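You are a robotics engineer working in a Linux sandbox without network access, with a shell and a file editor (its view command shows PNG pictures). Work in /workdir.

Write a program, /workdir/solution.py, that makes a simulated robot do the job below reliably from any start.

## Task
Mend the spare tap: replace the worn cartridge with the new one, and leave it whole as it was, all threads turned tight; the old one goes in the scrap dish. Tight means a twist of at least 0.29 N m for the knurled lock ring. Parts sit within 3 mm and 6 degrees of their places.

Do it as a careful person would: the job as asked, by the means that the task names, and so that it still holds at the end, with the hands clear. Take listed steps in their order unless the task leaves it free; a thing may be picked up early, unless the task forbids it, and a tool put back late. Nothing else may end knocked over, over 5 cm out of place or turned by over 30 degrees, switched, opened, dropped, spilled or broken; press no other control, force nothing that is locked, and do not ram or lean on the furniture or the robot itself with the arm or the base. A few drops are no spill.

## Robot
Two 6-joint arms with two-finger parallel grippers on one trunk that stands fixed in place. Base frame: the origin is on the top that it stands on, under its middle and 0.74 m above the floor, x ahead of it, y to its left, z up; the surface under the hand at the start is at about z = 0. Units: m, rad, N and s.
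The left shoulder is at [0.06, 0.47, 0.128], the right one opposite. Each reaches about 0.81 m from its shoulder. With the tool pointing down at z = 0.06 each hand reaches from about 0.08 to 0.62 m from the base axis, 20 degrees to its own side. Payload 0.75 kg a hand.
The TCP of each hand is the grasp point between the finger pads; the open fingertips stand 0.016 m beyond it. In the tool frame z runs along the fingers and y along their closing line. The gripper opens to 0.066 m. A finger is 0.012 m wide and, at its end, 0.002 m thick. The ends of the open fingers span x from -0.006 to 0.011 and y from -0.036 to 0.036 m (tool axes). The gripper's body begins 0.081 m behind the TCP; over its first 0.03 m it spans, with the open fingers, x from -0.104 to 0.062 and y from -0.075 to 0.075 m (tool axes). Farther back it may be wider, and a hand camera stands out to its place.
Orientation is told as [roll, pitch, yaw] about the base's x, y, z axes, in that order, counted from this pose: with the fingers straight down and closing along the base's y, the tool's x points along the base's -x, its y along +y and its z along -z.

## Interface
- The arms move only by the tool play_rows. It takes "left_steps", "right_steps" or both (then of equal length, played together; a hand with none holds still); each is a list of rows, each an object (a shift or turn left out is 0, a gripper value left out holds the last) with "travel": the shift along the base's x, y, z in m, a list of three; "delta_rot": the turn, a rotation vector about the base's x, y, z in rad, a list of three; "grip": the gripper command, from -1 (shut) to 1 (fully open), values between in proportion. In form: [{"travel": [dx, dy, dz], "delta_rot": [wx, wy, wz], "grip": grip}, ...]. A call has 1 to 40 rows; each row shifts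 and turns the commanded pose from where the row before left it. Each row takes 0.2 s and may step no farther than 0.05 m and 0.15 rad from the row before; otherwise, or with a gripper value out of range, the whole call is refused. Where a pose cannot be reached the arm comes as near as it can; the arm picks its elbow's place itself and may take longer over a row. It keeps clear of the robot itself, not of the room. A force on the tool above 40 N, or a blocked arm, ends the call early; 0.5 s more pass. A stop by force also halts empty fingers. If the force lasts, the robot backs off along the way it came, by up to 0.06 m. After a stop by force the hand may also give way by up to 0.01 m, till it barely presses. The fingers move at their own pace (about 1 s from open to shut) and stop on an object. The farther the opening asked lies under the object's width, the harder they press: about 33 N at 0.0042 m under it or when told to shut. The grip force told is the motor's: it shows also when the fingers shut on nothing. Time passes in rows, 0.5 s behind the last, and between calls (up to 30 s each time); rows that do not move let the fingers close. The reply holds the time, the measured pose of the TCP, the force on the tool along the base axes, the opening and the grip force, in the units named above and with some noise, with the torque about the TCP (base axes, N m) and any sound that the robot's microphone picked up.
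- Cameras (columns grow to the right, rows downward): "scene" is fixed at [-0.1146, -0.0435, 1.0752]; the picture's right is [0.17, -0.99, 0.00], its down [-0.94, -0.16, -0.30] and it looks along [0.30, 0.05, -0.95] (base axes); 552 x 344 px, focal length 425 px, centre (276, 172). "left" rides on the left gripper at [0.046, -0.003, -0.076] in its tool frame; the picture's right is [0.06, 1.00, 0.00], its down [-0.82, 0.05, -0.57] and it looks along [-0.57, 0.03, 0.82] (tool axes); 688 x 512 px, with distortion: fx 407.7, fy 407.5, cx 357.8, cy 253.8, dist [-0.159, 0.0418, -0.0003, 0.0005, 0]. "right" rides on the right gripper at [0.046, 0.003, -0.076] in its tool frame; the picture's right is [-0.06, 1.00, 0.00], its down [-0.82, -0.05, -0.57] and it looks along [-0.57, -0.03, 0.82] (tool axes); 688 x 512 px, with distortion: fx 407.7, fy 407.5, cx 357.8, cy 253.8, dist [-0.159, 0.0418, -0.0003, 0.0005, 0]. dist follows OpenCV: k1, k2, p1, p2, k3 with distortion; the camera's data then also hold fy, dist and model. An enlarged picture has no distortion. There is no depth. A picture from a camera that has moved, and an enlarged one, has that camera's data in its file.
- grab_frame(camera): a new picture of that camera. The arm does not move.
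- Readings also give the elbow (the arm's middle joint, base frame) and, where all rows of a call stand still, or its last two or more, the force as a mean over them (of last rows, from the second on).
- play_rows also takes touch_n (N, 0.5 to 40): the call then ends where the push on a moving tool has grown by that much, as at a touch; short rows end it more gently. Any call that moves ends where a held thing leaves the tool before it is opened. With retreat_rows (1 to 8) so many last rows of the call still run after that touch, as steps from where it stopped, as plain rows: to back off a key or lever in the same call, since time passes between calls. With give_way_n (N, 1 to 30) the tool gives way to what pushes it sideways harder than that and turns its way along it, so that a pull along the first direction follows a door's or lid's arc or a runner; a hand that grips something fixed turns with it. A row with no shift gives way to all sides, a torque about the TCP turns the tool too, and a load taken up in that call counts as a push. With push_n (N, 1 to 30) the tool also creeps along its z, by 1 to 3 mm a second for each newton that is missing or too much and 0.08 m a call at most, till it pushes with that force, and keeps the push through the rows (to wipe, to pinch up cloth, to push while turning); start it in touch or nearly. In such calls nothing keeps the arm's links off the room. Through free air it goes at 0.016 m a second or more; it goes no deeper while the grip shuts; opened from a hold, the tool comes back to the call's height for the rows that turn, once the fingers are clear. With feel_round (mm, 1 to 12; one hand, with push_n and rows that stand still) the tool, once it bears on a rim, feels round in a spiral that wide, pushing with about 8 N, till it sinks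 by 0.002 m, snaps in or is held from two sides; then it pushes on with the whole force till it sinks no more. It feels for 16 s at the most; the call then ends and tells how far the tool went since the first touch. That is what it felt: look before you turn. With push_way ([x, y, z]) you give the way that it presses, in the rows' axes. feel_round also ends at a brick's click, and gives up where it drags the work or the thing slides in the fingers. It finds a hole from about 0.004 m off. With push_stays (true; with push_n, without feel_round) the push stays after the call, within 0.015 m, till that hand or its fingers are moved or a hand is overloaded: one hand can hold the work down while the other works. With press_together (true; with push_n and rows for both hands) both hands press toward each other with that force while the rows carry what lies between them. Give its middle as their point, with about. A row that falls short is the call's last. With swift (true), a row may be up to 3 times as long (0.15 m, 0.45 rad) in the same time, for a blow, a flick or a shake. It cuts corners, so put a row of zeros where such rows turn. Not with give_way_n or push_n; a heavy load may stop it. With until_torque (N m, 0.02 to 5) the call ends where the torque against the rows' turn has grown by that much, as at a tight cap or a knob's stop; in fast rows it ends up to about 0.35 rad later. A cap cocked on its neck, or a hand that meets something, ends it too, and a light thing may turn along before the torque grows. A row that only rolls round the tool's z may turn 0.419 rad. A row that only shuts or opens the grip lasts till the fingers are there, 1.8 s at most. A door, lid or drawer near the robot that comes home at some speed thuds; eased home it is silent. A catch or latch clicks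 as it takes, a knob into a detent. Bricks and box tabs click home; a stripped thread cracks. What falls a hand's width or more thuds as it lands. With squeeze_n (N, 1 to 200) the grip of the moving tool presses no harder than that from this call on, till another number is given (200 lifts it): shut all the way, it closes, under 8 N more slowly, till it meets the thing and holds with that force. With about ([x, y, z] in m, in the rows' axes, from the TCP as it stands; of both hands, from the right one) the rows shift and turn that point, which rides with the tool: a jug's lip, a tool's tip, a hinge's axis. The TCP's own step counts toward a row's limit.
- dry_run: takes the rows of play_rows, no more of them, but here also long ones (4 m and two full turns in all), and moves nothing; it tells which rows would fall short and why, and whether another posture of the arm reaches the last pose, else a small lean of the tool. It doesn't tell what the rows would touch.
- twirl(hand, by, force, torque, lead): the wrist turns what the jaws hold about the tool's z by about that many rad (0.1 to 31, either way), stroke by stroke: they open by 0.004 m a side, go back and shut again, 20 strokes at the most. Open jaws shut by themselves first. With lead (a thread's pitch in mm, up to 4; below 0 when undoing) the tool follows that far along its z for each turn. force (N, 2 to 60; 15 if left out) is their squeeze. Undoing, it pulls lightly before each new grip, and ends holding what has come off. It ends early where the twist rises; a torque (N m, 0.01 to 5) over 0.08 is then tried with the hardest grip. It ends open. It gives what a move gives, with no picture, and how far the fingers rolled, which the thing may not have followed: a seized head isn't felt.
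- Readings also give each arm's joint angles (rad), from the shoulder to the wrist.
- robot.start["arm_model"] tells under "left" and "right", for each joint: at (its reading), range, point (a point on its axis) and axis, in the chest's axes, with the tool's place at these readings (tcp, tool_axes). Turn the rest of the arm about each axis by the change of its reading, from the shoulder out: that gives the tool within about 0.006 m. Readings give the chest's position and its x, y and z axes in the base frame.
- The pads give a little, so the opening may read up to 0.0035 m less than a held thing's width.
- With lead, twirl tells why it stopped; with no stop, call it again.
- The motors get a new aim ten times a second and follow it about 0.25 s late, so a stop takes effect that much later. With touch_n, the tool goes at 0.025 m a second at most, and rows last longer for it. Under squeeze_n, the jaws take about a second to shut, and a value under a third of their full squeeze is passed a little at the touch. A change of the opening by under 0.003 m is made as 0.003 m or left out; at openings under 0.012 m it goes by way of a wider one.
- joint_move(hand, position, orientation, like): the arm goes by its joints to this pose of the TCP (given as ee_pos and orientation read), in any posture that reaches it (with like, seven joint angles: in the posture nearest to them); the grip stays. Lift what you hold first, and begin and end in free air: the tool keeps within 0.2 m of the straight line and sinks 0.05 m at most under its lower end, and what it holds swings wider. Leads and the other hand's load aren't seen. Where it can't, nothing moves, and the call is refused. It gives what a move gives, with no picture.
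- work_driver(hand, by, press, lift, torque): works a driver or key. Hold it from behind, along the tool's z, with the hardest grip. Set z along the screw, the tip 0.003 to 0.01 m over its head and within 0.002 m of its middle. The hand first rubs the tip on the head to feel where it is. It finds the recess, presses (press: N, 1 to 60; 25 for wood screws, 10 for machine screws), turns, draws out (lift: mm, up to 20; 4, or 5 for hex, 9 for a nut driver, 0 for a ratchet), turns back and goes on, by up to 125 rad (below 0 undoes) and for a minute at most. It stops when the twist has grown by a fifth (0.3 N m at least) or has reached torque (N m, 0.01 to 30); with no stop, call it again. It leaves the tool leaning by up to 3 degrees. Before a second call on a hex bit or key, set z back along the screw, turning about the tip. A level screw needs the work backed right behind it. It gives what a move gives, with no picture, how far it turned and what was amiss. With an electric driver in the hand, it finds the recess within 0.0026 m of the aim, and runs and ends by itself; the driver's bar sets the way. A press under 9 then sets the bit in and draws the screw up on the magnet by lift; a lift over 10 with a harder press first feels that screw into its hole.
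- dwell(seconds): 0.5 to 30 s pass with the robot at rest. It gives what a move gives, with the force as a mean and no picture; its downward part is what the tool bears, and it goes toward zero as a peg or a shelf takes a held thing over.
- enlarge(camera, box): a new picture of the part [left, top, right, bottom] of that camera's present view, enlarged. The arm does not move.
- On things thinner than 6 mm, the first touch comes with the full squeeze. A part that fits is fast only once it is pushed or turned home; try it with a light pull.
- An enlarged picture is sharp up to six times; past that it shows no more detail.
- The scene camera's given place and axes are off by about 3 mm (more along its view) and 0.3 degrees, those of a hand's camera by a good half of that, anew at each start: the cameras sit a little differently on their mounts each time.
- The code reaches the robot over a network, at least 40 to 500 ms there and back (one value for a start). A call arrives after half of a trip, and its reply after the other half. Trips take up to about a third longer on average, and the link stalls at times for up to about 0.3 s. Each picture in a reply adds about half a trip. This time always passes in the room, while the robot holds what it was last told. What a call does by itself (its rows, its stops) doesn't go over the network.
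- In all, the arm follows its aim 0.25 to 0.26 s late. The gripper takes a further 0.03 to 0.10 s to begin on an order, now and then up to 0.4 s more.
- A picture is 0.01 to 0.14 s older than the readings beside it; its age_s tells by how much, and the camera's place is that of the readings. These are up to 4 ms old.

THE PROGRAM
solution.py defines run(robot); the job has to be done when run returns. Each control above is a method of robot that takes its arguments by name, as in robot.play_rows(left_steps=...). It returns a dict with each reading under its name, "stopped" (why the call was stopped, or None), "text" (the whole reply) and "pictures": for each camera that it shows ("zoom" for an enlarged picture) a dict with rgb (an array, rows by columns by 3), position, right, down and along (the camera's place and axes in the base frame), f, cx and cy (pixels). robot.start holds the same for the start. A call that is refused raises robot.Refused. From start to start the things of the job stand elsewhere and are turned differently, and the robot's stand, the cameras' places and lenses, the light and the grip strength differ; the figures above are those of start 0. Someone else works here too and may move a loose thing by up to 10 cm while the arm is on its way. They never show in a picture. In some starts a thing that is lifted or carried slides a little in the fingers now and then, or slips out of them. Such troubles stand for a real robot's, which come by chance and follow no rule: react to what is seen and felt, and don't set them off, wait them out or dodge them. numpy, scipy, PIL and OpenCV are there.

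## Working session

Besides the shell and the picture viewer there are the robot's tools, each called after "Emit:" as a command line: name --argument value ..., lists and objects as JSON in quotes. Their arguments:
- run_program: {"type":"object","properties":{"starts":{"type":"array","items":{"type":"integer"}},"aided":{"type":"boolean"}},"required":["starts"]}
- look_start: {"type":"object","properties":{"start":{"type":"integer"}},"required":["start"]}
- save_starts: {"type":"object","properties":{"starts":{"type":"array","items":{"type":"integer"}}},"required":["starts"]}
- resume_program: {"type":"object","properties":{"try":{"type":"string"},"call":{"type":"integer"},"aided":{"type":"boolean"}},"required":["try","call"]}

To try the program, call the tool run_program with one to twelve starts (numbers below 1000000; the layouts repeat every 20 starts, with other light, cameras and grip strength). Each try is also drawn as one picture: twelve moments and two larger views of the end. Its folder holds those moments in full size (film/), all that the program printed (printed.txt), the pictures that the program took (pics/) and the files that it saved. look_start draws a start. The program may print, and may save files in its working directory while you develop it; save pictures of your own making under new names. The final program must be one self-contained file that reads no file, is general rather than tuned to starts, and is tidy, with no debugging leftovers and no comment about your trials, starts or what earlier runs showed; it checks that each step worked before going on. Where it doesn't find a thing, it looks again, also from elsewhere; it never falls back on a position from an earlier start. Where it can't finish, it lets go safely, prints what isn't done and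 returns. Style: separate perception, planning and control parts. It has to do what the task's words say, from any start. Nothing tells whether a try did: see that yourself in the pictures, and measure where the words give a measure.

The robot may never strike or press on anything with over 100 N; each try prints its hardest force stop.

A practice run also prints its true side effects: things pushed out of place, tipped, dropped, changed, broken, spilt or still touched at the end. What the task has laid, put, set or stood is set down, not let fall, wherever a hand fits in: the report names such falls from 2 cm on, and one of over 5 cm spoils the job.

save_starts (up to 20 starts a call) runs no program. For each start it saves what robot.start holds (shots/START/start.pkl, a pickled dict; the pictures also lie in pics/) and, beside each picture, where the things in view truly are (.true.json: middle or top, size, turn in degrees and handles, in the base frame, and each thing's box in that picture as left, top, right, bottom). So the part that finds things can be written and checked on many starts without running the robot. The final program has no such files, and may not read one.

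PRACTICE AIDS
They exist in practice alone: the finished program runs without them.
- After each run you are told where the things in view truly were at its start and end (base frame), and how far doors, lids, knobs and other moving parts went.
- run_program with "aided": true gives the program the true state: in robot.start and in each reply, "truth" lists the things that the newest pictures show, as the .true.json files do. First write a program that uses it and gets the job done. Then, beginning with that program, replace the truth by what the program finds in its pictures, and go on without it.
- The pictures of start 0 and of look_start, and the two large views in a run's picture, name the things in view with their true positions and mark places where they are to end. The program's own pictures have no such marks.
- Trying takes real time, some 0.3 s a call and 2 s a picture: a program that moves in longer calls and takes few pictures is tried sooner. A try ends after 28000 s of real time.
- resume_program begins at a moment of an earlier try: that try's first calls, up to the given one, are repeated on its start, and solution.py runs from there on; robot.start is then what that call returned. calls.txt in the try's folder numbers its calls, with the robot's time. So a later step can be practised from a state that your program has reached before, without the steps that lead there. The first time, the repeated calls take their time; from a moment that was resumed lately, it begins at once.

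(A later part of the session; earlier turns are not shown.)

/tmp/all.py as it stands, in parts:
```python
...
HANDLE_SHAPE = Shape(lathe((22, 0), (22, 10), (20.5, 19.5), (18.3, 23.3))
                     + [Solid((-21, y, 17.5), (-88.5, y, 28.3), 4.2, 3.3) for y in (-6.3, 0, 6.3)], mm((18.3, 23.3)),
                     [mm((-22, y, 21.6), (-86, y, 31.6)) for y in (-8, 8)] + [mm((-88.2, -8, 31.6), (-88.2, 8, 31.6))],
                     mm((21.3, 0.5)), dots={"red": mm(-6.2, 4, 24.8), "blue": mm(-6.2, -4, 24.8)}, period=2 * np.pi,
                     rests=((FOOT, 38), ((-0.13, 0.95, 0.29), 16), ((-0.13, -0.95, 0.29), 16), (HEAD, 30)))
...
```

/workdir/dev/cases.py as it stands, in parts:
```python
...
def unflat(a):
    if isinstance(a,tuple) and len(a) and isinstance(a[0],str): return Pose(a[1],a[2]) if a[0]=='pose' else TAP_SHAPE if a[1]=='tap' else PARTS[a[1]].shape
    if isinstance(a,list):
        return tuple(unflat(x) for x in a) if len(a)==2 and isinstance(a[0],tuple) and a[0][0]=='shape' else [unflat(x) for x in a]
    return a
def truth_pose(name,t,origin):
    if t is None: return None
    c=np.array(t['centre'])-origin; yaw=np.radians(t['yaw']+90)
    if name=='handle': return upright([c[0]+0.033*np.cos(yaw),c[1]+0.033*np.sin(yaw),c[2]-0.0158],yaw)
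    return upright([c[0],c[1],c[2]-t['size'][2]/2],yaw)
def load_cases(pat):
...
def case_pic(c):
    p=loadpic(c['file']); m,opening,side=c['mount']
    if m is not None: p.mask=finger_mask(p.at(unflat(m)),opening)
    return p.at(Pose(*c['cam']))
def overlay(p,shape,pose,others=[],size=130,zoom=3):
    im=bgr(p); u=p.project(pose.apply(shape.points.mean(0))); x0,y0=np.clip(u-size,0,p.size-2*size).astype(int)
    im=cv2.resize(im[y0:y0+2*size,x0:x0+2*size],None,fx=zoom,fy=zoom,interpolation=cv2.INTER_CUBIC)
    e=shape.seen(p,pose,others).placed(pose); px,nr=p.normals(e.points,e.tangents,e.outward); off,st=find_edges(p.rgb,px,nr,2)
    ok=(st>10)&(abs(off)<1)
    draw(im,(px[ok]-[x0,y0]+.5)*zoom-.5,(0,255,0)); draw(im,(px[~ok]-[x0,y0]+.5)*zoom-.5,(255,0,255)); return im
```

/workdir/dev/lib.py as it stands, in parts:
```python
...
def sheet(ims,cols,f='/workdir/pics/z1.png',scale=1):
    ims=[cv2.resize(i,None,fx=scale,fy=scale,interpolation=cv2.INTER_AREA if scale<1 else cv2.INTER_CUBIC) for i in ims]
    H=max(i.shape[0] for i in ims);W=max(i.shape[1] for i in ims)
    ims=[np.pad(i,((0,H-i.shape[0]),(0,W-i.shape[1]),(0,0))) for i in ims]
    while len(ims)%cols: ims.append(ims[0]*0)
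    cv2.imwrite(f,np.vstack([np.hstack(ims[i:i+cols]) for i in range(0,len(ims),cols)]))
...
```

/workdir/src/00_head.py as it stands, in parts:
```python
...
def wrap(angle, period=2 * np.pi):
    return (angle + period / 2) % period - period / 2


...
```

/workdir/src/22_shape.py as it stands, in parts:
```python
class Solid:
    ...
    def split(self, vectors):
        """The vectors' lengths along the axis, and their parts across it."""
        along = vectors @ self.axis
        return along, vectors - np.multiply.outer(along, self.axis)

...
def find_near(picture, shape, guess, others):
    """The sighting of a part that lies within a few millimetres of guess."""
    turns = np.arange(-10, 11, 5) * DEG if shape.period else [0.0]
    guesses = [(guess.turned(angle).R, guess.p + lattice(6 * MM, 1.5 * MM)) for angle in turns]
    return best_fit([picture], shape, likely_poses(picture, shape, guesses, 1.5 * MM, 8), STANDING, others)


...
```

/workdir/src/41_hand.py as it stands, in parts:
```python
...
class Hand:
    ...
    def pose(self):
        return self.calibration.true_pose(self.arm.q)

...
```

```bash
cd /workdir; cat src/50* src/90*
```

```text
class Worker:
    """Finds, takes, carries and fits parts, and keeps track of where they are."""

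    def __init__(self, link, left, right):
        self.link, self.left, self.right = link, left, right
        self.places = {part: upright(part.seat * UP) for part in (*RESTS, WORN)}
        self.stand, self.picture = ORIGIN, None
        self.seats = {}      # each part's place in the stand's frame, as it was seen before it came off
        self.fast = set()    # the parts that were snapped home or turned tight
        self.mishaps = []    # the tool's poses at which something went wrong

    def other(self, hand):
        return self.right if hand is self.left else self.left

    def planner(self):
        fixtures = [(TAP_SHAPE, self.stand), (WALL_SHAPE, self.stand), *((PEG_SHAPE, upright(peg)) for peg in PEGS)]
        held = [hand.grip.part for hand in (self.left, self.right) if hand.grip]
        lost = [part for part in (*RESTS, WORN, NEW) if part not in self.places and part not in held]
        return Planner(fixtures, self.places, lost, self.mishaps)

    # ---- looking

    def things(self, but=None):
        """The shapes and poses of what may hide something."""
        held = [(hand.grip.part, hand.pose @ hand.grip.hold) for hand in (self.left, self.right) if hand.grip]
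        known = [(part.shape, pose) for part, pose in [*self.places.items(), *held] if part is not but]
        return [(TAP_SHAPE, self.stand)] + known

    def note(self, part, pose):
        self.places[part] = upright(pose.p, pose.yaw * bool(part.shape.period)) if stands(pose) else pose

    def look(self, hand):
        """A hand's picture; what sits on the tap follows the stand to where that is seen."""
        self.picture = hand.look(self.things())
        shift, self.stand = hand.calibration.stand @ self.stand.inverse(), hand.calibration.stand
        for part, place in self.places.items():
            if on_tap(place):
                self.note(part, shift @ place)
        return self.picture

    def watch(self, hand, but=None):
        """A hand's picture, in which it also looks whether the loose things around have been moved."""
        picture = self.look(hand)
        for part, place in self.places.items():
            near = np.linalg.norm((place.p - hand.pose.p)[:2]) < 2 * Planner.NUDGE
            if near and hand.fitted and not on_tap(hand.pose) and not on_tap(place) and part is not but:
                others = self.things(but=part)
                if find_near(picture, part.shape, place, others).share < 0.5:
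                    moved = find_standing(picture, part.shape, place.p, Planner.NUDGE, others)
                    if moved.merit(0.8) > 0.65:
                        self.note(part, moved.pose)
        return picture

    def spot(self, part, picture):
        """Looks for a part where it should be, and else for it standing anywhere; tells whether it was found."""
        others, sighting = self.things(but=part), Sighting()
        if part in self.places:
            sighting = find_near(picture, part.shape, self.places.pop(part), others)
        if sighting.share < 0.6:
            elsewhere = find_standing(picture, part.shape, picture.pose.apply(150 * MM * UP), 200 * MM, others)
            if elsewhere.merit(0.7) >= max(0.6, sighting.share + 0.08):
                sighting = elsewhere
            elif sighting.share < 0.42:
                return False
        self.note(part, sighting.pose)
        return True

    def search(self, hand, part):
        """Looks for a lost part from one place after another, till the pictures agree on where and how it lies."""
        pictures, poses, sighting = [], [], Sighting()
        nearest_first = sorted(lookouts(hand), key=lambda pose: np.linalg.norm(pose.p - hand.pose.p))
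        for looker, pose in [*((hand, pose) for pose in nearest_first),
                             *((self.other(hand), pose) for pose in lookouts(self.other(hand)))]:
            if looker.can_be_at(pose) and sighting.merit(1.7) < 0.62:
                self.travel(looker, pose, opening=None if looker.grip else FULL_OPENING)
                picture = self.look(looker)
                if looker.fitted:
                    pictures.append(picture)
                    sighting = find_fallen(pictures, part.shape, poses, self.stand.apply(part.seat * UP), self.things())
        if sighting.merit(1.7) < 0.5:
            raise Failure(f"the {part} is not to be found")
        self.note(part, sighting.pose)

    def hand_for(self, part):
        """The hand that holds a part or can take it."""
        usual = self.right if part in (WORN, NEW) else self.left
        hands = usual, self.other(usual)
        if not any(hand.grip for hand in hands):
            if part not in self.places:
                self.search(usual, part)
            hands = (hand for hand in hands if self.planner().best_grip(hand, part, self.places[part]))
            return next(hands, usual)
        return next(hand for hand in hands if hand.grip)

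    def approach(self, hand, part):
        """Brings the open hand over a part and looks at it; gives the grip to take it with, if there is one."""
        def hover_for(grip):
            place = self.places[part]
            return self.planner().way_out(grip.tool_for(place) if grip else tool_pose(place.p, hand.facing))[-1]

        def distance(pose):
            return np.linalg.norm(hand.pose.twist_to(pose) * [1, 1, 0.2, 0.03, 0.03, 0.03])

        for _ in range(6):
            grip = self.planner().best_grip(hand, part, self.places[part])
            hover, opening = hover_for(grip), (grip or part).opening
            if max(distance(hover), abs(hand.arm.opening - opening)) > 5 * MM:
                self.travel(hand, hover, opening=opening)
            if not self.spot(part, self.watch(hand, but=part)):
                raise Setback(f"the {part} is not where it should be")
            planner = self.planner()
            allowed = not grip or planner.allows(hand, grip, self.places[part], planner.relief(but=part))
            if allowed and distance(hover_for(grip)) < 6 * MM:
                return grip
        raise Setback(f"the {part} does not stay where it is seen")

    def update_hold(self, hand, picture):
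        part, hold = hand.grip.part, hand.grip.hold
        sighting = find_held(picture, part.shape, hand.pose, hold, self.things(but=part))
        if sighting.share >= 0.5:
            slide = hold.twist_to(hand.pose.inverse() @ sighting.pose)
            within_noise = np.linalg.norm(slide[:3]) < 2.5 * MM and np.linalg.norm(slide[3:5]) < 3 * DEG
            hand.grip = replace(hand.grip, hold=hold.moved(slide * (0.5 if within_noise else 1.0)))

    # ---- moving

    @staticmethod
    def check_width(hand, part):
        if abs(hand.arm.opening - (hand.grip or part).width) > 4 * MM:
            hand.grip = None
            raise Setback(f"the {part} is not in the fingers")

    def travel(self, hand, goal, **options):
        """Goes through the free air to goal, when the other hand has made way."""
        other = self.other(hand)
        if abs(other.pose.p[1]) < 260 * MM:
            other.move(*self.planner().route(other, lookouts(other)[0]))
        hand.move(*self.planner().route(hand, goal), **options)
        if hand.grip:
            self.check_width(hand, hand.grip.part)

    def rise(self, hand, start=None, **options):
        """Goes into the free air from where it is or should be: straight up with a part, else back along the fingers."""
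        planner, start = self.planner(), start or hand.pose
        hand.move(planner.above(start, hand.grip) if hand.grip else planner.way_out(start)[-1], speed=10 * MM, **options)
        hand.arm.regain_aim()

    def back_off(self, hand):
        with contextlib.suppress(Setback):
            if hand.grip:
                self.check_width(hand, hand.grip.part)
        with contextlib.suppress(Setback):
            self.rise(hand, opening=None if hand.grip else min(hand.arm.opening + 18 * MM, FULL_OPENING), free=False)

    @staticmethod
    def come_down(hand, grasp, opening):
        """Puts the open fingers round a part."""
        def left():
            return (grasp.p - hand.pose.p) @ grasp.R[:, 2]

        hand.settle(grasp.shifted(-left() * grasp.R[:, 2]), within=2 * MM)
        hand.move(grasp, speed=8 * MM, opening=opening)
        if left() > 3 * MM:
            hand.move(grasp, speed=4 * MM, free=False)
        if left() > 3 * MM:
            raise Setback("the fingers do not get round the part")
        hand.settle(grasp)

    def pull(self, hand, forces):
        """Pulls straight up, harder and harder; tells whether the hand came up."""
        start = hand.pose
        for force in forces:
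            hand.move(start.shifted(4 * MM * UP), speed=4 * MM, free=False, push=force * UP)
            if hand.pose.p[2] > start.p[2] + 2.5 * MM:
                return True
        return False

    def pick(self, hand, grip):
        part, place = grip.part, self.places[grip.part]
        grasp = grip.tool_for(place)
        self.fast.discard(part)
        if on_tap(place):
            self.seats.setdefault(part, hand.calibration.stand.inverse() @ place)
        if on_tap(place) and part is LOCK and place.p[2] < LOCK.seat + THREAD_LENGTH + 3 * MM:
            self.unscrew(hand)
            grasp = tool_pose(np.r_[place.p[:2], hand.pose.p[2]], hand.pose.yaw)
        else:
            self.come_down(hand, grasp, grip.opening)
            hand.arm.shut(part.squeeze)
        hold = hand.pose.inverse() @ self.places[part]
        hand.grip = replace(grip, hold=hold.shifted((grip.hold.p - hold.p) * [0, 1, 0]))
        self.check_width(hand, part)
        del self.places[part]
        if on_tap(place) and not self.pull(hand, (0, 6, 11, 16, 21)):
            self.places[part], hand.grip = place, None
            raise Setback(f"the {part} does not come off")
        self.rise(hand, grasp, free=False)
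        self.check_width(hand, part)

    def put(self, hand, wanted):
        """Sets the carried part down in the pose that wanted gives, or else where it can be taken better."""
        part = hand.grip.part
        for attempt in range(6):
            planner = self.planner()
            target = planner.placing(hand, wanted())
            release = hand.grip.tool_for(target)
            hover = planner.above(release, hand.grip)
            if attempt and np.linalg.norm(hand.pose.twist_to(hover) * [1, 1, 0.3, 0.05, 0.05, 0.05]) < 5 * MM:
                break
            self.travel(hand, hover)
            self.update_hold(hand, self.watch(hand))
        else:
            raise Setback(f"the {part} does not lie still in the fingers")
        in_tap, guided = on_tap(target), on_tap(target) or on_peg(target)
        entry = release.shifted((part.entry - target.p[2] if in_tap else 12 * MM) * UP)
        hand.settle(hover, within=2 * MM)
        hand.move(entry, speed=8 * MM)
        self.check_width(hand, part)
        hand.settle(entry, within=0.7 * MM if in_tap else 1.2 * MM)
        self.link.sounds = ""
        left = hand.lower(release.shifted(-MM * UP), mm(1.5, 3) if guided else ())
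        self.check_width(hand, part)
        if left > (7 if guided else 15) * MM:
            raise Setback(f"the {part} does not go down")
        if in_tap and part is not LOCK:
            hand.move(release.shifted(-MM * UP), free=False, push=-5 * UP)
        self.listen(part)
        self.note(part, target if stands(target) else settled(part.shape, target))
        opening, hand.grip = hand.grip.opening, None
        self.rise(hand, opening=opening)
        if not stands(self.places[part]):
            del self.places[part]

    def transfer(self, hand, part, wanted, arrived):
        """Tells whether a part is seen to have arrived; if not, it is taken toward its wanted pose."""
        if not hand.grip:
            grip = self.approach(hand, part)
            if arrived(self.places[part]):
                return True
            if not grip:
                raise Failure(f"the {part} lies where the fingers cannot get at it")
            self.pick(hand, grip)
        self.put(hand, wanted)
        return False

    # ---- fastening

    def unscrew(self, hand):
        """Undoes the lock ring stroke by stroke, and ends holding it."""
        start = tool_pose(self.places[LOCK].p + LOCK.hold * UP, STROKE_FROM)
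        gap = max(self.places[LOCK].p[2] - LOCK.seat - 1.5 * MM, 0)
        hand.move(start.raised_to(hand.pose.p[2]))
        self.come_down(hand, start, LOCK.opening)
        for _ in range(10):
            hand.arm.shut(LOCK.squeeze)
            self.check_width(hand, LOCK)
            turned = self.run_up(hand)
            self.check_width(hand, LOCK)
            gap += STROKE / (2 * np.pi) * THREAD_PITCH
            if (gap > THREAD_LENGTH or not turned) and self.pull(hand, (0, 5, 10)):
                self.places[LOCK] = upright(hand.pose.p - LOCK.hold * UP)
                return
            if not turned:
                raise Setback("the lock ring does not turn")
            hand.arm.roll(-STROKE, opening=LOCK.opening)
            hand.settle(start.raised_to(LOCK.seat + LOCK.hold + min(gap, THREAD_LENGTH)))
        raise Failure("the lock ring does not come off its thread")

    @staticmethod
    def run_up(hand):
        """One stroke up the thread, which begins slowly; tells whether the ring yielded."""
        hand.arm.roll(STROKE / 5, SLOW_ROLL)
        if hand.arm.stopped or hand.arm.twist < -SEATED:
            return False
        hand.arm.roll(STROKE * 4 / 5, until_torque=TIGHT)
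        return not hand.arm.stopped

    def screw(self, hand):
        """Turns the lock ring down its thread till it seats, and tightens it."""
        seated = tool_pose(self.places[LOCK].p, STROKE_FROM + STROKE).raised_to(LOCK.seat + LOCK.hold)
        gap = np.clip(self.places[LOCK].p[2] - LOCK.seat, 0, THREAD_LENGTH)
        hand.move(seated.raised_to(hand.pose.p[2]))
        self.come_down(hand, seated.shifted(gap * UP), LOCK.opening)
        for _ in range(8):
            hand.arm.shut(LOCK.squeeze)
            self.check_width(hand, LOCK)
            if self.run_down(hand):
                self.tighten(hand)
                break
            gap = max(gap - STROKE / (2 * np.pi) * THREAD_PITCH, 0)
            hand.arm.roll(STROKE, opening=LOCK.opening)
            hand.settle(seated.shifted(gap * UP))
        self.places[LOCK] = upright(seated.p + (gap - LOCK.hold) * UP)
        self.rise(hand, opening=LOCK.opening)

    @staticmethod
    def run_down(hand):
        """One stroke down the thread, in pieces; tells whether it met the seat."""
        for piece, share in enumerate((0.04, 0.24, 0.24, 0.24, 0.24)):
            hand.arm.roll(-STROKE * share, SLOW_ROLL, **{"until_torque": SEATED} if piece else {})
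            if hand.arm.stopped or hand.arm.twist > SEATED:
                return True
        return False

    def tighten(self, hand):
        """Turns on by small steps; the fingers may slide over the knurl before they bite."""
        twists = []
        for _ in range(24):
            hand.arm.roll(-1.5 * DEG)
            twists.append(hand.arm.twist)
            if twists[-1] >= TIGHT + 0.08 or (len(twists) >= 4 and max(twists[-3:]) < FREE):
                break
        if max(twists[-12:]) >= TIGHT and twists[-1] >= FREE:
            self.fast.add(LOCK)

    def snap(self, hand, part):
        """Presses on a part's top with the fingertips till it is heard to snap home."""
        place = self.places[part]
        top = part.seat + SNAPS[part][1] + FINGER_REACH
        touch = tool_pose(np.r_[place.p[:2], top], hand.pose.yaw)
        hand.move(touch.shifted(6 * MM * UP), speed=8 * MM, opening=SNAPS[part][0])
        hand.settle(touch.shifted(6 * MM * UP))
        for force in (16, 21, 26):
            hand.move(touch, speed=4 * MM, free=False, push=-force * UP)
            if self.listen(part):
                break
        hand.move(touch.shifted(6 * MM * UP), speed=4 * MM, free=False)
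        self.rise(hand)

    def listen(self, part):
        """Notes and tells whether a part has snapped home since the sounds were cleared."""
        if "snap" in self.link.sounds:
            self.fast.add(part)
        return part in self.fast


class Job(Worker):
    """The steps of the repair. Each tells whether it is seen to be done, and else works toward that."""

    def get_ready(self, hand, *parts):
        """Calibrates a hand from the end of the board inward, and finds parts on the way."""
        for pose in lookouts(hand)[:2]:
            self.travel(hand, pose)
            picture = self.look(hand)
            for part in parts:
                if part not in self.places:
                    self.spot(part, picture)
        for part in parts:
            if part not in self.places:
                self.search(hand, part)
        return hand.fitted

    def take_off(self, part):
        hand = self.hand_for(part)
        rest = upright(RESTS[part] if hand is self.left else SPARE_SPOTS[0] * [1, -1, 1])
        return self.transfer(hand, part, lambda: rest, lambda place: stands(place) and abs(place.p[1]) > 135 * MM)

    def scrap(self, part):
        def in_dish():
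            if DISH in self.places and np.linalg.norm((hand.pose.p - self.places[DISH].p)[:2]) < 35 * MM:
                self.spot(DISH, self.picture)
            if DISH not in self.places:
                self.search(hand, DISH)
            place = self.places[DISH].p
            return upright(np.r_[place[:2], ground_under(place) + DISH_FLOOR])

        def arrived(place):
            return np.linalg.norm((place.apply(part.shape.middle) - in_dish().p)[:2]) < 28 * MM

        hand = self.hand_for(part)
        return self.transfer(hand, part, in_dish, arrived)

    def fit(self, part):
        def seat(above):
            seen = self.seats[WORN if part is NEW else part]
            return hand.calibration.stand @ upright(np.r_[seen.p[:2], part.seat + above], seen.yaw)

        hand = self.hand_for(part)
        loose = THREAD_LENGTH if part is LOCK and part not in self.fast else 0.0
        if not self.transfer(hand, part, lambda: seat(loose), lambda place: is_at(part, place, seat(0), loose)):
            return False
        if part in self.fast or part not in (LOCK, *SNAPS):
            return True
        if part is LOCK:
            self.screw(hand)
        else:
            self.snap(hand, part)
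        return False

    def withdraw(self):
        """Sets down what a hand may still hold, and takes both hands away."""
        for hand in sorted((self.left, self.right), key=lambda hand: not hand.grip):
            if hand.grip:
                self.put(hand, lambda: upright(SPARE_SPOTS[0] * [1, hand.sign, 1]))
            self.travel(hand, lookouts(hand)[0], opening=FULL_OPENING)
        return True

    def steps(self):
        """What is to be done, each with its method and that method's arguments."""
        return [("find the new cartridge and the dish", self.get_ready, self.right, NEW, DISH),
                ("find the tap", self.get_ready, self.left),
                *((f"take off the {part}", self.take_off, part) for part in RESTS),
                ("put the worn cartridge in the scrap dish", self.scrap, WORN),
                ("fit the new cartridge", self.fit, NEW),
                *((f"put back the {part}", self.fit, part) for part in reversed(RESTS)),
                ("take the hands away", self.withdraw)]

    def do(self, step, *arguments):
        self.mishaps = []
        for _ in range(12):
            try:
                if step(*arguments):
                    return
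            except Setback as setback:
                print(f"Trying again: {setback}.")
                hand = self.left if self.link.side == "left" else self.right
                self.mishaps.append(hand.pose)
                self.back_off(hand)
        raise Failure("it went wrong again and again")


def find_hands(link):
    """Finds the bench with the scene camera, if need be with the arms out of its way."""
    arms = Arm(link, "left"), Arm(link, "right")
    bench = find_bench(Picture(link.state["pictures"]["scene"]))
    for x, y in ((0.3, 0.4), (0.2, 0.3)):
        if bench is None:
            for arm, sign in zip(arms, (1, -1)):
                arm.jump(tool_pose((x, sign * y, 0.3), -sign * np.pi / 2))
        for camera in ("scene", "right", "left"):
            bench = bench or find_bench(link.picture(camera))
    if bench is None:
        raise Failure("the tap's board is not to be seen")
    hands = [Hand(arm, bench) for arm in arms]
    for hand in hands:
        ready = bench @ lookouts(hand)[0].raised_to(0.24)
        hand.arm.jump(tool_pose(ready.p, ready.yaw))
    return hands


def run(robot):
    link, job, left_to_do = Link(robot), None, ["find the tap's board", "all of the repair"]
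    try:
        job = Job(link, *find_hands(link))
        left_to_do = [name for name, *_ in job.steps()]
        for _, *step in job.steps():
            job.do(*step)
            left_to_do.pop(0)
        print("The tap is mended and the worn cartridge is in the scrap dish.")
    except (Failure, Setback) as reason:
        print(f"Stopped, because {reason}. Not done: {'; '.join(left_to_do)}.")
        if job:
            with contextlib.suppress(Failure):
                job.do(job.withdraw)
```

```bash
cd /workdir; cat dev/harness.py; cat dev/mk.sh; cat dev/full.py; for s in 1 6 41 18; do echo == $s; grep -n -i "handle" runs/040_start$s/notes.txt | cut -c1-220 | head -40; done
```

```text
# ---- development only
import pickle, os, time
np.set_printoptions(precision=1,suppress=True,linewidth=200)
TN={'handle':'tap handle','cover dome':'cover dome','heat limit ring':'heat limit ring','lock ring':'knurled lock ring','thrust ring':'thrust ring','worn cartridge':'worn cartridge','new cartridge':'new cartridge','scrap dish':'scrap dish'}
S6=np.r_[[1000]*3,[57.3]*3]
class Spy:
    def __init__(s,robot,n0=0):
        s.robot=robot; s.start=robot.start; s.log=[]; s.n=n0; s.truth={}; s.fresh=set(); s.t=0
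        s.take(robot.start)
    def take(s,r):
        if r.get('pictures'): s.fresh=set()
        for t in r.get('truth',[]):
            if 'size' in t and 'centre' in t:
                o=s.truth.get(t['name']); s.truth[t['name']]=t; s.fresh.add(t['name'])
                if o and t['name'] in('tap stand','tap parts board','scrap dish','tap leaflet','washing basket') and (np.linalg.norm(np.subtract(o['centre'],t['centre']))>0.0015 or o['yaw']!=t['yaw']): print('  MOVED',s.n,t['name'],np.subtract(t['centre'],o['centre'])*1000,t['yaw']-o['yaw'])
    def __getattr__(s,name):
        f=getattr(s.robot,name)
        if name=='Refused': return f
        def g(**kw):
            r=f(**kw); s.n+=1; s.t=r.get('t',s.t)
            d={k:v for k,v in r.items() if k!='pictures'}
            d['pictures']={c:{k:v for k,v in p.items() if k!='rgb'} for c,p in r.get('pictures',{}).items()}
            s.log.append((s.n,name,kw,d)); s.take(r)
            if r.get('stopped'): print('  !',s.n,r['stopped'][:150])
            if r.get('heard'): print('  ~',s.n,r['heard'])
            for k in r:
                if 'short' in k or 'reach' in k or 'leant' in k: print('  SHORT',s.n,k,str(r[k])[:200])
            return r
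        return g
def P(pose): return f"{pose.p*1000} yaw {np.degrees(pose.yaw):.1f} tilt {np.degrees(pose.R[:2,2])}"
def show(h,tag=''):
    a=h.arm; print('   ',SPY.n,tag,P(h.pose),'F',np.round(a.reading('wrist_force')),'T',a.twist,'w %.1f'%(a.opening*1000),a.reading('finger_force'))
def truth_of(part):
    t=SPY.truth.get(TN[part.name])
    if t is None or t['name'] not in SPY.fresh: return None,0
    c=np.array(t['centre'])-TRUE0; yaw=np.radians(t['yaw']+90)
    if part is HANDLE: return upright([c[0]+0.033*np.cos(yaw),c[1]+0.033*np.sin(yaw),c[2]-0.0158],yaw),t['tilt']
    return upright([c[0],c[1],c[2]-t['size'][2]/2],yaw),t['tilt']
def versus(part,pose):
    t,tilt=truth_of(part)
    if t is None: return ''
    if pose is None: return f'TRUE {P(t)[:-12]} tilt {tilt}'
    d=t.twist_to(pose)*S6
    return f"err {d[:3]}"+(f" {np.degrees(wrap(pose.yaw-t.yaw,part.shape.period)):.1f}" if part.shape.period else f" (yaw {np.degrees(t.yaw):.0f})")+(f' truetilt {tilt}' if tilt>1 else '')
def around(owner,name):
    def deco(fn):
        if owner is None: old=globals()[name]; globals()[name]=lambda *a,**k: fn(old,*a,**k)
        else: old=getattr(owner,name); setattr(owner,name,lambda *a,**k: fn(old,*a,**k))
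    return deco
BYSHAPE={p.shape:p for p in (HANDLE,DOME,LIMIT,LOCK,WASHER,WORN,NEW,DISH)}
LAST={}
@around(None,'fit_camera')
def _(f,*a):
    r=f(*a); LAST['fit']=r; return r
@around(Hand,'look')
def _(f,h,things):
    pre=h.pose; pic=f(h,things); r=LAST['fit']; d=pre.twist_to(h.pose)*S6; LAST['pic']=pic; LAST['mount']=(flat(h.mount),h.arm.opening,h.arm.side)
    print(f"  look {SPY.n} {h.arm.side[0]} at {np.round(h.pose.p*1000).astype(int)} {'' if h.fitted else 'NOFIT '}{r.inliers} {r.share:.2f} inn {d[:3]} st {h.calibration.state[18:]*[1000,1000,57]}"+('' if h.mount else ' NOMOUNT')); return pic
def _finder(name):
    @around(None,name)
    def _(f,picture,shape,*a):
        t0=time.process_time(); s=f(picture,shape,*a); p=BYSHAPE[shape]; extra=''
        if name=='find_held' and s.pose is not None: extra=f" slide {a[1].twist_to(a[0].inverse()@s.pose)*S6}"
        import sys as _s; w=_s._getframe(2).f_code.co_name=='watch'
        if not(w and s.merit(0.8)<0.4): print(f"    {'W' if w else ''}{name[5:]} {p} {s.share:.2f} {s.views*100:.0f} {'' if s.pose is None else s.pose.p*1000} {versus(p,s.pose)}{extra}"+(f' {time.process_time()-t0:.0f}s' if time.process_time()-t0>1 else '')); LAST['s']=s
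        if HOOK: HOOK(name,picture,shape,a,s)
        if name=='find_fallen': picture=picture[-1]; a=a[1:]
        CASES.append(dict(n=SPY.n,kind=name,part=p.name,cam=(picture.pose.p,picture.pose.R),mount=LAST.get('mount'),args=flat(a),found=flat(s.pose),share=s.share,views=s.views,truth=SPY.truth.get(TN[p.name]) if TN[p.name] in SPY.fresh else None,origin=TRUE0))
        return s
HOOK=None; CASES=[]
def flat(a):
    if isinstance(a,Pose): return ('pose',a.p,a.R)
    if isinstance(a,Shape): return ('shape',BYSHAPE[a].name if a in BYSHAPE else 'tap')
    if isinstance(a,(list,tuple)): return [flat(x) for x in a]
    return a
for _n in ('find_near','find_standing','find_held','find_fallen'): _finder(_n)
@around(Hand,'lower')
def _(f,h,goal,*a):
    n=SPY.n; r=f(h,goal,*a); print(f"    lower {r<0.003} calls {n}-{SPY.n} miss {goal.twist_to(h.pose)*S6} F {np.round(h.arm.reading('wrist_force'))}"); return r
@around(Worker,'pull')
def _(f,w,h,forces):
    n=SPY.n; r=f(w,h,forces); print(f"    pull {r} x{SPY.n-n} w {h.arm.opening*1000:.1f} grip {h.arm.reading('finger_force')}"); return r
@around(Arm,'roll')
def _(f,a,angle,*b,**k):
    q=a.q[5]; f(a,angle,*b,**k)
    if k.get('opening') is None: print(f" [{SPY.n}: {np.degrees(a.q[5]-q):.0f} T{a.twist} w{a.opening*1000:.1f}]",end='')
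    else: print()
@around(Arm,'follow')
def _(f,a,path,**k):
    f(a,path,**k)
    if k.get('push') is not None and k['push'][2]<-10: print(f"    push {SPY.n} {k['push'][2]} F {np.round(a.reading('wrist_force'))} miss {(a.pose.p-a.chain.forward(path[-1])[0].p)*1000}")
def TP(t):
    d=-t.R[2]; return f"{np.round(t.p*1000).astype(int)} yaw {np.degrees(t.yaw):.0f} pitch {np.degrees(np.arctan2(d[0],d[2])):.0f} roll {np.degrees(np.arcsin(d[1])):.0f}"
@around(Worker,'pick')
def _(f,w,h,g):
    print(f"  {'ODD' if g.cost>=USUAL else ''}pick {SPY.n} {h.arm.side[0]} {g.part} w{g.width*1000:.0f} cost {g.cost:.0f} {TP(g.tool_for(w.places[g.part]))}"); f(w,h,g)
@around(Planner,'placing')
def _(f,pl,h,wanted):
    t0=time.process_time(); r=f(pl,h,wanted); odd=np.linalg.norm(r.p-wanted.p)>1e-6
    print(f"  {'ODD' if odd else ''}placing {SPY.n} {TP(h.grip.tool_for(r))} tilt {np.degrees(r.tilt):.0f} {time.process_time()-t0:.1f}s"); return r
class _Pk(pickle.Pickler):
    def persistent_id(s,o):
        if isinstance(o,Spy): return 'spy'
        if isinstance(o,Part): return 'p:'+o.name
        if isinstance(o,type) and globals().get(o.__name__) is o and o.__module__==Pose.__module__: return 'c:'+o.__name__
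class _Un(pickle.Unpickler):
    def persistent_load(s,i): return SPY if i=='spy' else globals()[i[2:]] if i[0]=='c' else {p.name:p for p in BYSHAPE.values()}[i[2:]]
def checkpoint(obj,name):
    obj.link.state['pictures']={}; obj=copy.copy(obj); obj.picture=None
    with open(f'cp_{name}.pkl','wb') as f: _Pk(f).dump((SPY.n,obj,TRUE0,SPY.truth))
def restore(path):
    global TRUE0
    SPY.n,obj,TRUE0,SPY.truth=_Un(open(path,'rb')).load()
    return obj
def do_steps(job,first=0,last=99):
    for i,(name,*step) in enumerate(job.steps()):
        if first<=i<last:
            if SAVE: checkpoint(job,i)
            print(f'== {i} {name} (call {SPY.n}, t {SPY.t:.0f})'); job.do(*step)
    print(f'== DONE (call {SPY.n}, t {SPY.t:.0f})')
    for k in TN.values():
        t=SPY.truth.get(k)
        if t: print('   end',k,(np.array(t['centre'])-TRUE0)*1000,t['yaw'],t['tilt'],np.array(t['foot_top_z'])*1000)
SAVE=True
def begin(robot):
    global SPY,TRUE0
    SPY=Spy(robot); TRUE0=np.zeros(3)
    if 'cover dome' in SPY.truth: TRUE0=np.array(SPY.truth['cover dome']['centre'])*[1,1,0]
    elif 'tap handle' in SPY.truth: TRUE0=np.array(SPY.truth['tap handle']['centre'])*[1,1,0]+[0.033,0,0]
    return SPY
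def run(robot):
    import sys,traceback; sys.stdout=open('notes.txt','w',buffering=1)
    begin(robot); pickle.dump({k:v for k,v in robot.start.items() if k!='pictures'},open('start.pkl','wb'))
    try: main(SPY)
    except Exception: print(traceback.format_exc())
    finally: pickle.dump(SPY.log,open('log.pkl','wb')); pickle.dump(CASES,open('cases.pkl','wb'))
#!/bin/bash
cd /workdir; cat src/[0-8]*.py dev/harness.py dev/$1 > solution.py
def main(robot):
    link=Link(robot); job=Job(link,*find_hands(link)); do_steps(job)
== 1
9:== 2 take off the handle (call 11, t 22)
11:    near handle 0.65 85 [  0.8  -1.2 151.9] err [ 0.8 -1.2 -0.3] -3.7
12:  pick 13 l handle w43 cost 0 [  1  -1 174] yaw -24 pitch -0 roll -0
17:    held handle 0.60 77 [-16.6 163.   56.6] err [ 0.5 -0.9  1.4] -4.1 truetilt 4 slide [ 1.5 -0.1  0.6 -0.2  1.8 -0.9]
21:    near handle 0.77 85 [-14.8 166.    8.9] err [ 0.3 -0.3 -0.3] 1.3
34:    Wnear handle 0.83 109 [-14.6 165.9   9.1] err [ 0.5 -0.4 -0.1] -0.5
62:    Wnear handle 0.82 121 [-14.7 164.7   8.7] err [ 0.4 -1.6 -0.5] -1.5
68:    Wnear handle 0.83 121 [-14.6 164.4   8.7] err [ 0.5 -1.9 -0.5] -1.6
84:    Wnear handle 0.77 44 [-15.1 165.2   8.9] err [-0.  -1.1 -0.3] -0.6
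118:    Wnear handle 0.83 44 [-15.2 165.2   8.8] err [-0.2 -1.1 -0.4] -2.2
132:    Wnear handle 0.90 121 [-14.4 164.4   8.7] err [ 0.7 -1.9 -0.5] -1.2
164:    Wnear handle 0.82 109 [-14.7 165.8   9.1] err [ 0.4 -0.5 -0.1] -0.3
184:== 13 put back the handle (call 288, t 642)
186:    near handle 0.78 85 [-14.8 167.5   9. ] err [ 0.3  1.2 -0.2] 1.5
187:  pick 290 l handle w43 cost 0 [-15 168  31] yaw -14 pitch -0 roll -0
190:    held handle 0.66 82 [ -0.9  -1.4 172.4] err [ 0.2  0.5 -0.8] 0.2 slide [0.5 0.2 0.1 0.1 1.1 0.8]
194:    near handle 0.66 86 [  1.5  -1.2 152.2] err [ 1.6 -0.3 -1. ] 0.5
198:    near handle 0.65 83 [  0.2  -0.6 152.3] err [0.3 0.3 0.1] -2.2
201:   end tap handle [-33.   2. 168.] -95.0 0 [152. 184.]
== 6
14:== 2 take off the handle (call 14, t 28)
16:    near handle 0.62 83 [  0.5  -0.9 152. ] err [ 0.5 -0.9 -0.2] -3.9
17:  pick 16 l handle w43 cost 0 [  0  -1 174] yaw -24 pitch -0 roll -0
22:    held handle 0.65 80 [-12.5 163.3  55.9] err [ 3.6 -1.  -2.3] -1.3 slide [-1.8  0.2  2.5 -0.1 -2.4 -2.6]
26:    near handle 0.77 82 [-16.6 167.3   8.8] err [ 0.4  0.2 -0.4] 1.7
39:    Wnear handle 0.94 106 [-16.8 166.4   8.9] err [ 0.2 -0.8 -0.3] 0.2
53:    Wstanding handle 0.59 61 [-21.1 112.3   8.4] err [ -4.1 -54.9  -0.8] -171.4 1s
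68:    Wnear handle 0.88 117 [-17.  166.    8.7] err [ 0.1 -1.1 -0.5] -0.6
74:    Wnear handle 0.88 121 [-16.7 165.5   8.6] err [ 0.3 -1.6 -0.6] -0.3
136:    Wnear handle 0.90 121 [-16.7 165.2   8.5] err [ 0.3 -1.9 -0.7] -0.7
169:    Wnear handle 0.82 106 [-17.  166.3   8.8] err [ 0.1 -0.9 -0.4] -0.3
183:== 13 put back the handle (call 276, t 652)
185:    near handle 0.84 80 [-17.  168.1   8.8] err [ 0.   1.  -0.4] 2.9
186:  pick 278 l handle w43 cost 0 [-17 168  31] yaw -15 pitch -0 roll -0
189:    held handle 0.71 77 [  0.1   0.6 175.2] err [ 0.3  0.1 -0. ] 0.5 slide [-0.1 -0.  -1.   0.3 -1.   1.8]
193:    near handle 0.68 85 [  1.9  -0.2 152.1] err [ 1.   0.7 -1.1] 0.6
197:    near handle 0.68 81 [  0.5   0.2 152.3] err [0.6 1.1 0.1] 0.8
200:   end tap handle [-33.   2. 168.] -95.0 0 [152. 184.]
== 41
9:== 2 take off the handle (call 11, t 21)
11:    near handle 0.69 85 [  0.6  -0.9 152.1] err [ 0.6 -0.9 -0.1] -2.2
12:  pick 13 l handle w43 cost 0 [  1  -1 174] yaw -22 pitch -0 roll -0
17:    held handle 0.70 75 [-13.9 163.3  55.6] err [ 1.1 -0.8 -0.6] -0.5 slide [-0.2  0.3  0.5 -0.2 -0.4 -1.7]
21:    near handle 0.73 82 [-15.6 165.4   8.8] err [ 0.4 -0.1 -0.4] 1.6
34:    Wnear handle 0.91 109 [-15.6 164.9   9. ] err [ 0.4 -0.7 -0.2] -0.4
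62:    Wnear handle 0.84 121 [-15.5 163.1   8.6] err [ 0.5 -2.5 -0.6] -1.2
68:    Wnear handle 0.84 121 [-15.5 163.    8.5] err [ 0.5 -2.5 -0.7] -1.2
84:    Wnear handle 0.81 46 [-16.4 164.    8.7] err [-0.4 -1.6 -0.5] -0.9
119:    Wnear handle 0.73 44 [-16.3 164.7   8.8] err [-0.3 -0.9 -0.4] 0.4
133:    Wnear handle 0.90 121 [-15.3 162.8   8.5] err [ 0.7 -2.8 -0.7] -1.2
166:    Wnear handle 0.89 109 [-15.3 163.9   8.9] err [ 0.7 -1.7 -0.3] -0.4
180:== 13 put back the handle (call 260, t 579)
182:    near handle 0.75 81 [-15.2 165.8   8.5] err [ 0.8  0.3 -0.7] 1.4
183:  pick 262 l handle w43 cost 0 [-15 166  31] yaw -18 pitch -0 roll -0
186:    held handle 0.64 74 [ -0.    0.5 175. ] err [ 1.1 -0.2  0.8] 1.0 slide [-0.1  0.3 -1.  -0.1 -0.9  0.5]
190:    near handle 0.65 83 [  1.1  -0.1 152. ] err [ 2.1 -0.3 -1.2] 0.3
194:    near handle 0.67 80 [  0.1  -0.2 152. ] err [ 1.2 -0.5 -0.2] -4.2
197:   end tap handle [-34.   2. 168.] -93.0 0 [152. 184.]
== 18
9:== 2 take off the handle (call 11, t 21)
11:    near handle 0.74 84 [  0.   -0.7 152.2] err [ 0.  -0.7 -0. ] 0.5
12:  pick 13 l handle w43 cost 0 [  0  -1 174] yaw -19 pitch -0 roll -0
19:    held handle 0.69 78 [-15.1 165.8  57.2] err [ 0.9 -0.6  0. ] 0.8 slide [ 0.   0.3 -0.5 -0.2 -0.7  0.2]
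23:    near handle 0.76 83 [-15.2 166.9   8.8] err [ 0.8  0.4 -0.4] 1.7
36:    Wnear handle 0.76 108 [-15.1 166.3   8.8] err [ 1.  -0.1 -0.4] -0.0
64:    Wnear handle 0.82 118 [-15.2 165.9   8.7] err [ 0.8 -0.6 -0.5] -0.6
70:    Wnear handle 0.88 121 [-15.1 164.6   8.6] err [ 0.9 -1.8 -0.6] -0.5
131:    Wnear handle 0.84 121 [-15.  164.8   8.7] err [ 1.1 -1.7 -0.5] -0.2
164:    Wnear handle 0.82 108 [-15.2 166.3   8.9] err [ 0.8 -0.2 -0.3] -0.0
179:== 13 put back the handle (call 258, t 586)
181:    near handle 0.78 85 [-15.4 167.9   8.8] err [ 0.6  1.5 -0.4] 1.6
182:  pick 260 l handle w43 cost 0 [-15 168  31] yaw -19 pitch -0 roll -0
185:    held handle 0.80 78 [  0.5   0.  174.4] err [0.5 0.6 0.2] 0.9 slide [-0.3  0.1 -1.4 -0.2 -1.1  0.3]
189:    near handle 0.70 85 [  1.3  -0.2 152. ] err [ 1.3 -0.2 -1.2] -0.7
193:    near handle 0.78 85 [  0.3   0.3 152. ] err [ 0.3  0.3 -0.2] 0.1
196:   end tap handle [-33.   0. 168.] -90.0 0 [152. 184.]
```

```bash
cd /workdir; cat dev/cases.py; cat dev/c5.py; ls runs/040_start1 | head -30; ls runs/040_start1/pics | head
```

```text
exec(open('/workdir/dev/lib.py').read())
PARTS={p.name:p for p in (HANDLE,DOME,LIMIT,LOCK,WASHER,WORN,NEW,DISH)}
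def unflat(a):
    if isinstance(a,tuple) and len(a) and isinstance(a[0],str): return Pose(a[1],a[2]) if a[0]=='pose' else TAP_SHAPE if a[1]=='tap' else PARTS[a[1]].shape
    if isinstance(a,list):
        return tuple(unflat(x) for x in a) if len(a)==2 and isinstance(a[0],tuple) and a[0][0]=='shape' else [unflat(x) for x in a]
    return a
def truth_pose(name,t,origin):
    if t is None: return None
    c=np.array(t['centre'])-origin; yaw=np.radians(t['yaw']+90)
    if name=='handle': return upright([c[0]+0.033*np.cos(yaw),c[1]+0.033*np.sin(yaw),c[2]-0.0158],yaw)
    return upright([c[0],c[1],c[2]-t['size'][2]/2],yaw)
def load_cases(pat):
    for d in sorted(glob.glob('/workdir/runs/'+pat+'*')):
        if not os.path.exists(d+'/cases.pkl'): continue
        log=pickle.load(open(d+'/log.pkl','rb')); grabs=[n for n,name,*_ in log if name=='grab_frame']
        files=[f for f in sorted(glob.glob(d+'/pics/*.png')) if not os.path.basename(f).startswith('000')]
        files=files[len(files)-len(grabs):]
        for c in pickle.load(open(d+'/cases.pkl','rb')):
            if c['n'] not in grabs: continue
            c['file']=files[grabs.index(c['n'])]; c['run']=os.path.basename(d); yield c
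def case_pic(c):
    p=loadpic(c['file']); m,opening,side=c['mount']
    if m is not None: p.mask=finger_mask(p.at(unflat(m)),opening)
    return p.at(Pose(*c['cam']))
def overlay(p,shape,pose,others=[],size=130,zoom=3):
    im=bgr(p); u=p.project(pose.apply(shape.points.mean(0))); x0,y0=np.clip(u-size,0,p.size-2*size).astype(int)
    im=cv2.resize(im[y0:y0+2*size,x0:x0+2*size],None,fx=zoom,fy=zoom,interpolation=cv2.INTER_CUBIC)
    e=shape.seen(p,pose,others).placed(pose); px,nr=p.normals(e.points,e.tangents,e.outward); off,st=find_edges(p.rgb,px,nr,2)
    ok=(st>10)&(abs(off)<1)
    draw(im,(px[ok]-[x0,y0]+.5)*zoom-.5,(0,255,0)); draw(im,(px[~ok]-[x0,y0]+.5)*zoom-.5,(255,0,255)); return im
exec(open('/workdir/dev/cases.py').read())
import collections
cs=[]
for pat in sys.argv[1].split(','):
  for c in load_cases(pat):
    if c['kind']=='find_held' and c['truth'] and c['share']>0.45: cs.append(c)
res=collections.defaultdict(list)
for c in cs:
    p=case_pic(c); a=unflat(c['args']); part=PARTS[c['part']]
    if len(a)!=3: continue
    a[-1]=[(TAP_SHAPE,ORIGIN)]+[o for o in a[-1] if o[0] is not TAP_SHAPE]
    mid=np.array([-0.033,0,0.0158]) if part is HANDLE else part.shape.middle
    t=np.array(c['truth']['centre'])-c['origin']
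    def rec(k,pose,share): res[c['part'],k].append(np.r_[(pose.apply(mid)-t)*1000,np.degrees(pose.tilt)-c['truth']['tilt'],share])
    rec('none',a[0]@a[1],0); rec('old',unflat(c['found']),c['share'])
    for sx,sp in ((0.3,2),):
        HANGING[0,0]=sx*MM; HANGING[4,4]=sp*DEG; s=find_held(p,part.shape,*a); rec(f'{sx} {sp}',s.pose,s.share)
    if s.share<0.5: print(c['run'],c['n'],c['part'],s.share,c['file'])
for k,v in sorted(res.items()): v=np.array(v); print(f'{k[0][:10]:10} {k[1]:8}',len(v),'rms',np.sqrt((v**2).mean(0))[:4],'max',abs(v).max(0)[:4],'share',v[:,4].mean().round(2),v[:,4].min().round(2))
calls.txt
cases.pkl
cp_0.pkl
cp_1.pkl
cp_10.pkl
cp_11.pkl
cp_12.pkl
cp_13.pkl
cp_14.pkl
cp_2.pkl
cp_3.pkl
cp_4.pkl
cp_5.pkl
cp_6.pkl
cp_7.pkl
cp_8.pkl
cp_9.pkl
film
film.png
log.pkl
notes.txt
pics
printed.txt
solution.py
start.pkl
000_left.json
000_left.png
000_right.json
000_right.png
000_scene.json
000_scene.png
005_right.json
005_right.png
008_right.json
008_right.png
```

```bash
cd /workdir; cat > dev/c7.py <<'E'
exec(open('/workdir/dev/cases.py').read())
ims=[]
for pat in sys.argv[1].split(','):
  seen=set()
  for c in load_cases(pat):
    if c['kind']=='find_near' and c['part']=='handle' and c['truth'] and c['run'] not in seen:
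        seen.add(c['run'])
        p=case_pic(c); a=unflat(c['args']); t=truth_pose('handle',c['truth'],c['origin']); f=unflat(c['found'])
        if len(a)!=2: continue
        s=find_near(p,HANDLE_SHAPE,*a)
        print(c['run'],c['n'],'old %.1f %.2f'%(np.degrees(wrap(f.yaw-t.yaw)),c['share']),'new %.1f %.2f'%(np.degrees(wrap(s.pose.yaw-t.yaw)),s.share),'true yaw',c['truth']['yaw'])
        if c['run'] in('040_start1','040_start6','040_start41','040_start18'): ims.append(overlay(p,HANDLE_SHAPE,s.pose,a[1],size=200,zoom=2))
sheet(ims,2)
E
OMP_NUM_THREADS=1 python3 dev/c7.py 035,038,039,040; grep -n "def sheet" -A8 dev/lib.py
```

```text
035_start11 8 old 0.5 0.66 new 0.5 0.66 true yaw -90.0
035_start13 8 old 0.8 0.64 new 0.8 0.64 true yaw -90.0
035_start14 8 old -2.5 0.60 new -2.5 0.60 true yaw -90.0
035_start16 8 old 0.9 0.73 new 0.9 0.73 true yaw -90.0
035_start17 8 old 0.6 0.67 new 0.6 0.67 true yaw -90.0
035_start40 8 old 1.1 0.74 new 1.1 0.74 true yaw -90.0
035_start42 8 old 0.6 0.64 new 0.6 0.64 true yaw -90.0
035_start43 8 old 0.6 0.62 new 0.6 0.62 true yaw -90.0
035_start44 8 old -0.7 0.63 new -0.7 0.63 true yaw -90.0
035_start45 8 old 0.6 0.65 new 0.6 0.65 true yaw -90.0
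035_start46 8 old 2.8 0.61 new 2.8 0.61 true yaw -90.0
035_start9 8 old 0.6 0.66 new 0.6 0.66 true yaw -90.0
038_start0 13 old 0.7 0.59 new 0.7 0.59 true yaw -90.0
038_start14 13 old 0.3 0.62 new 0.3 0.62 true yaw -90.0
039_start1 13 old -3.7 0.63 new -3.7 0.63 true yaw -90.0
039_start11 13 old 0.7 0.68 new 0.7 0.68 true yaw -90.0
039_start40 13 old -0.2 0.61 new -0.2 0.61 true yaw -90.0
039_start44 13 old -2.3 0.64 new -2.3 0.64 true yaw -90.0
040_start1 13 old -3.7 0.65 new -3.7 0.65 true yaw -90.0
040_start18 13 old 0.5 0.74 new 0.5 0.74 true yaw -90.0
040_start21 13 old 0.7 0.68 new 0.7 0.68 true yaw -90.0
040_start41 13 old -2.2 0.69 new -2.2 0.69 true yaw -90.0
040_start6 16 old -3.9 0.62 new -3.9 0.62 true yaw -90.0
040_start61 13 old -2.1 0.62 new -2.1 0.62 true yaw -90.0
10:def sheet(ims,cols,f='/workdir/pics/z1.png',scale=1):
11-    ims=[cv2.resize(i,None,fx=scale,fy=scale,interpolation=cv2.INTER_AREA if scale<1 else cv2.INTER_CUBIC) for i in ims]
12-    H=max(i.shape[0] for i in ims);W=max(i.shape[1] for i in ims)
13-    ims=[np.pad(i,((0,H-i.shape[0]),(0,W-i.shape[1]),(0,0))) for i in ims]
14-    while len(ims)%cols: ims.append(ims[0]*0)
15-    cv2.imwrite(f,np.vstack([np.hstack(ims[i:i+cols]) for i in range(0,len(ims),cols)]))
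16-def loadk(f):
17-    rgb,p,R,foc,c,d,m,t=pickle.load(open(f,'rb'));pic=Picture.__new__(Picture)
18-    pic.rgb=rgb.astype(np.float32);pic.size=np.array(rgb.shape[1::-1]);pic.pose=Pose(p,R);pic.focal=foc;pic.centre=c;pic.dist=d;pic.mask=m;pic.truth=t;pic.kept={};return pic
```

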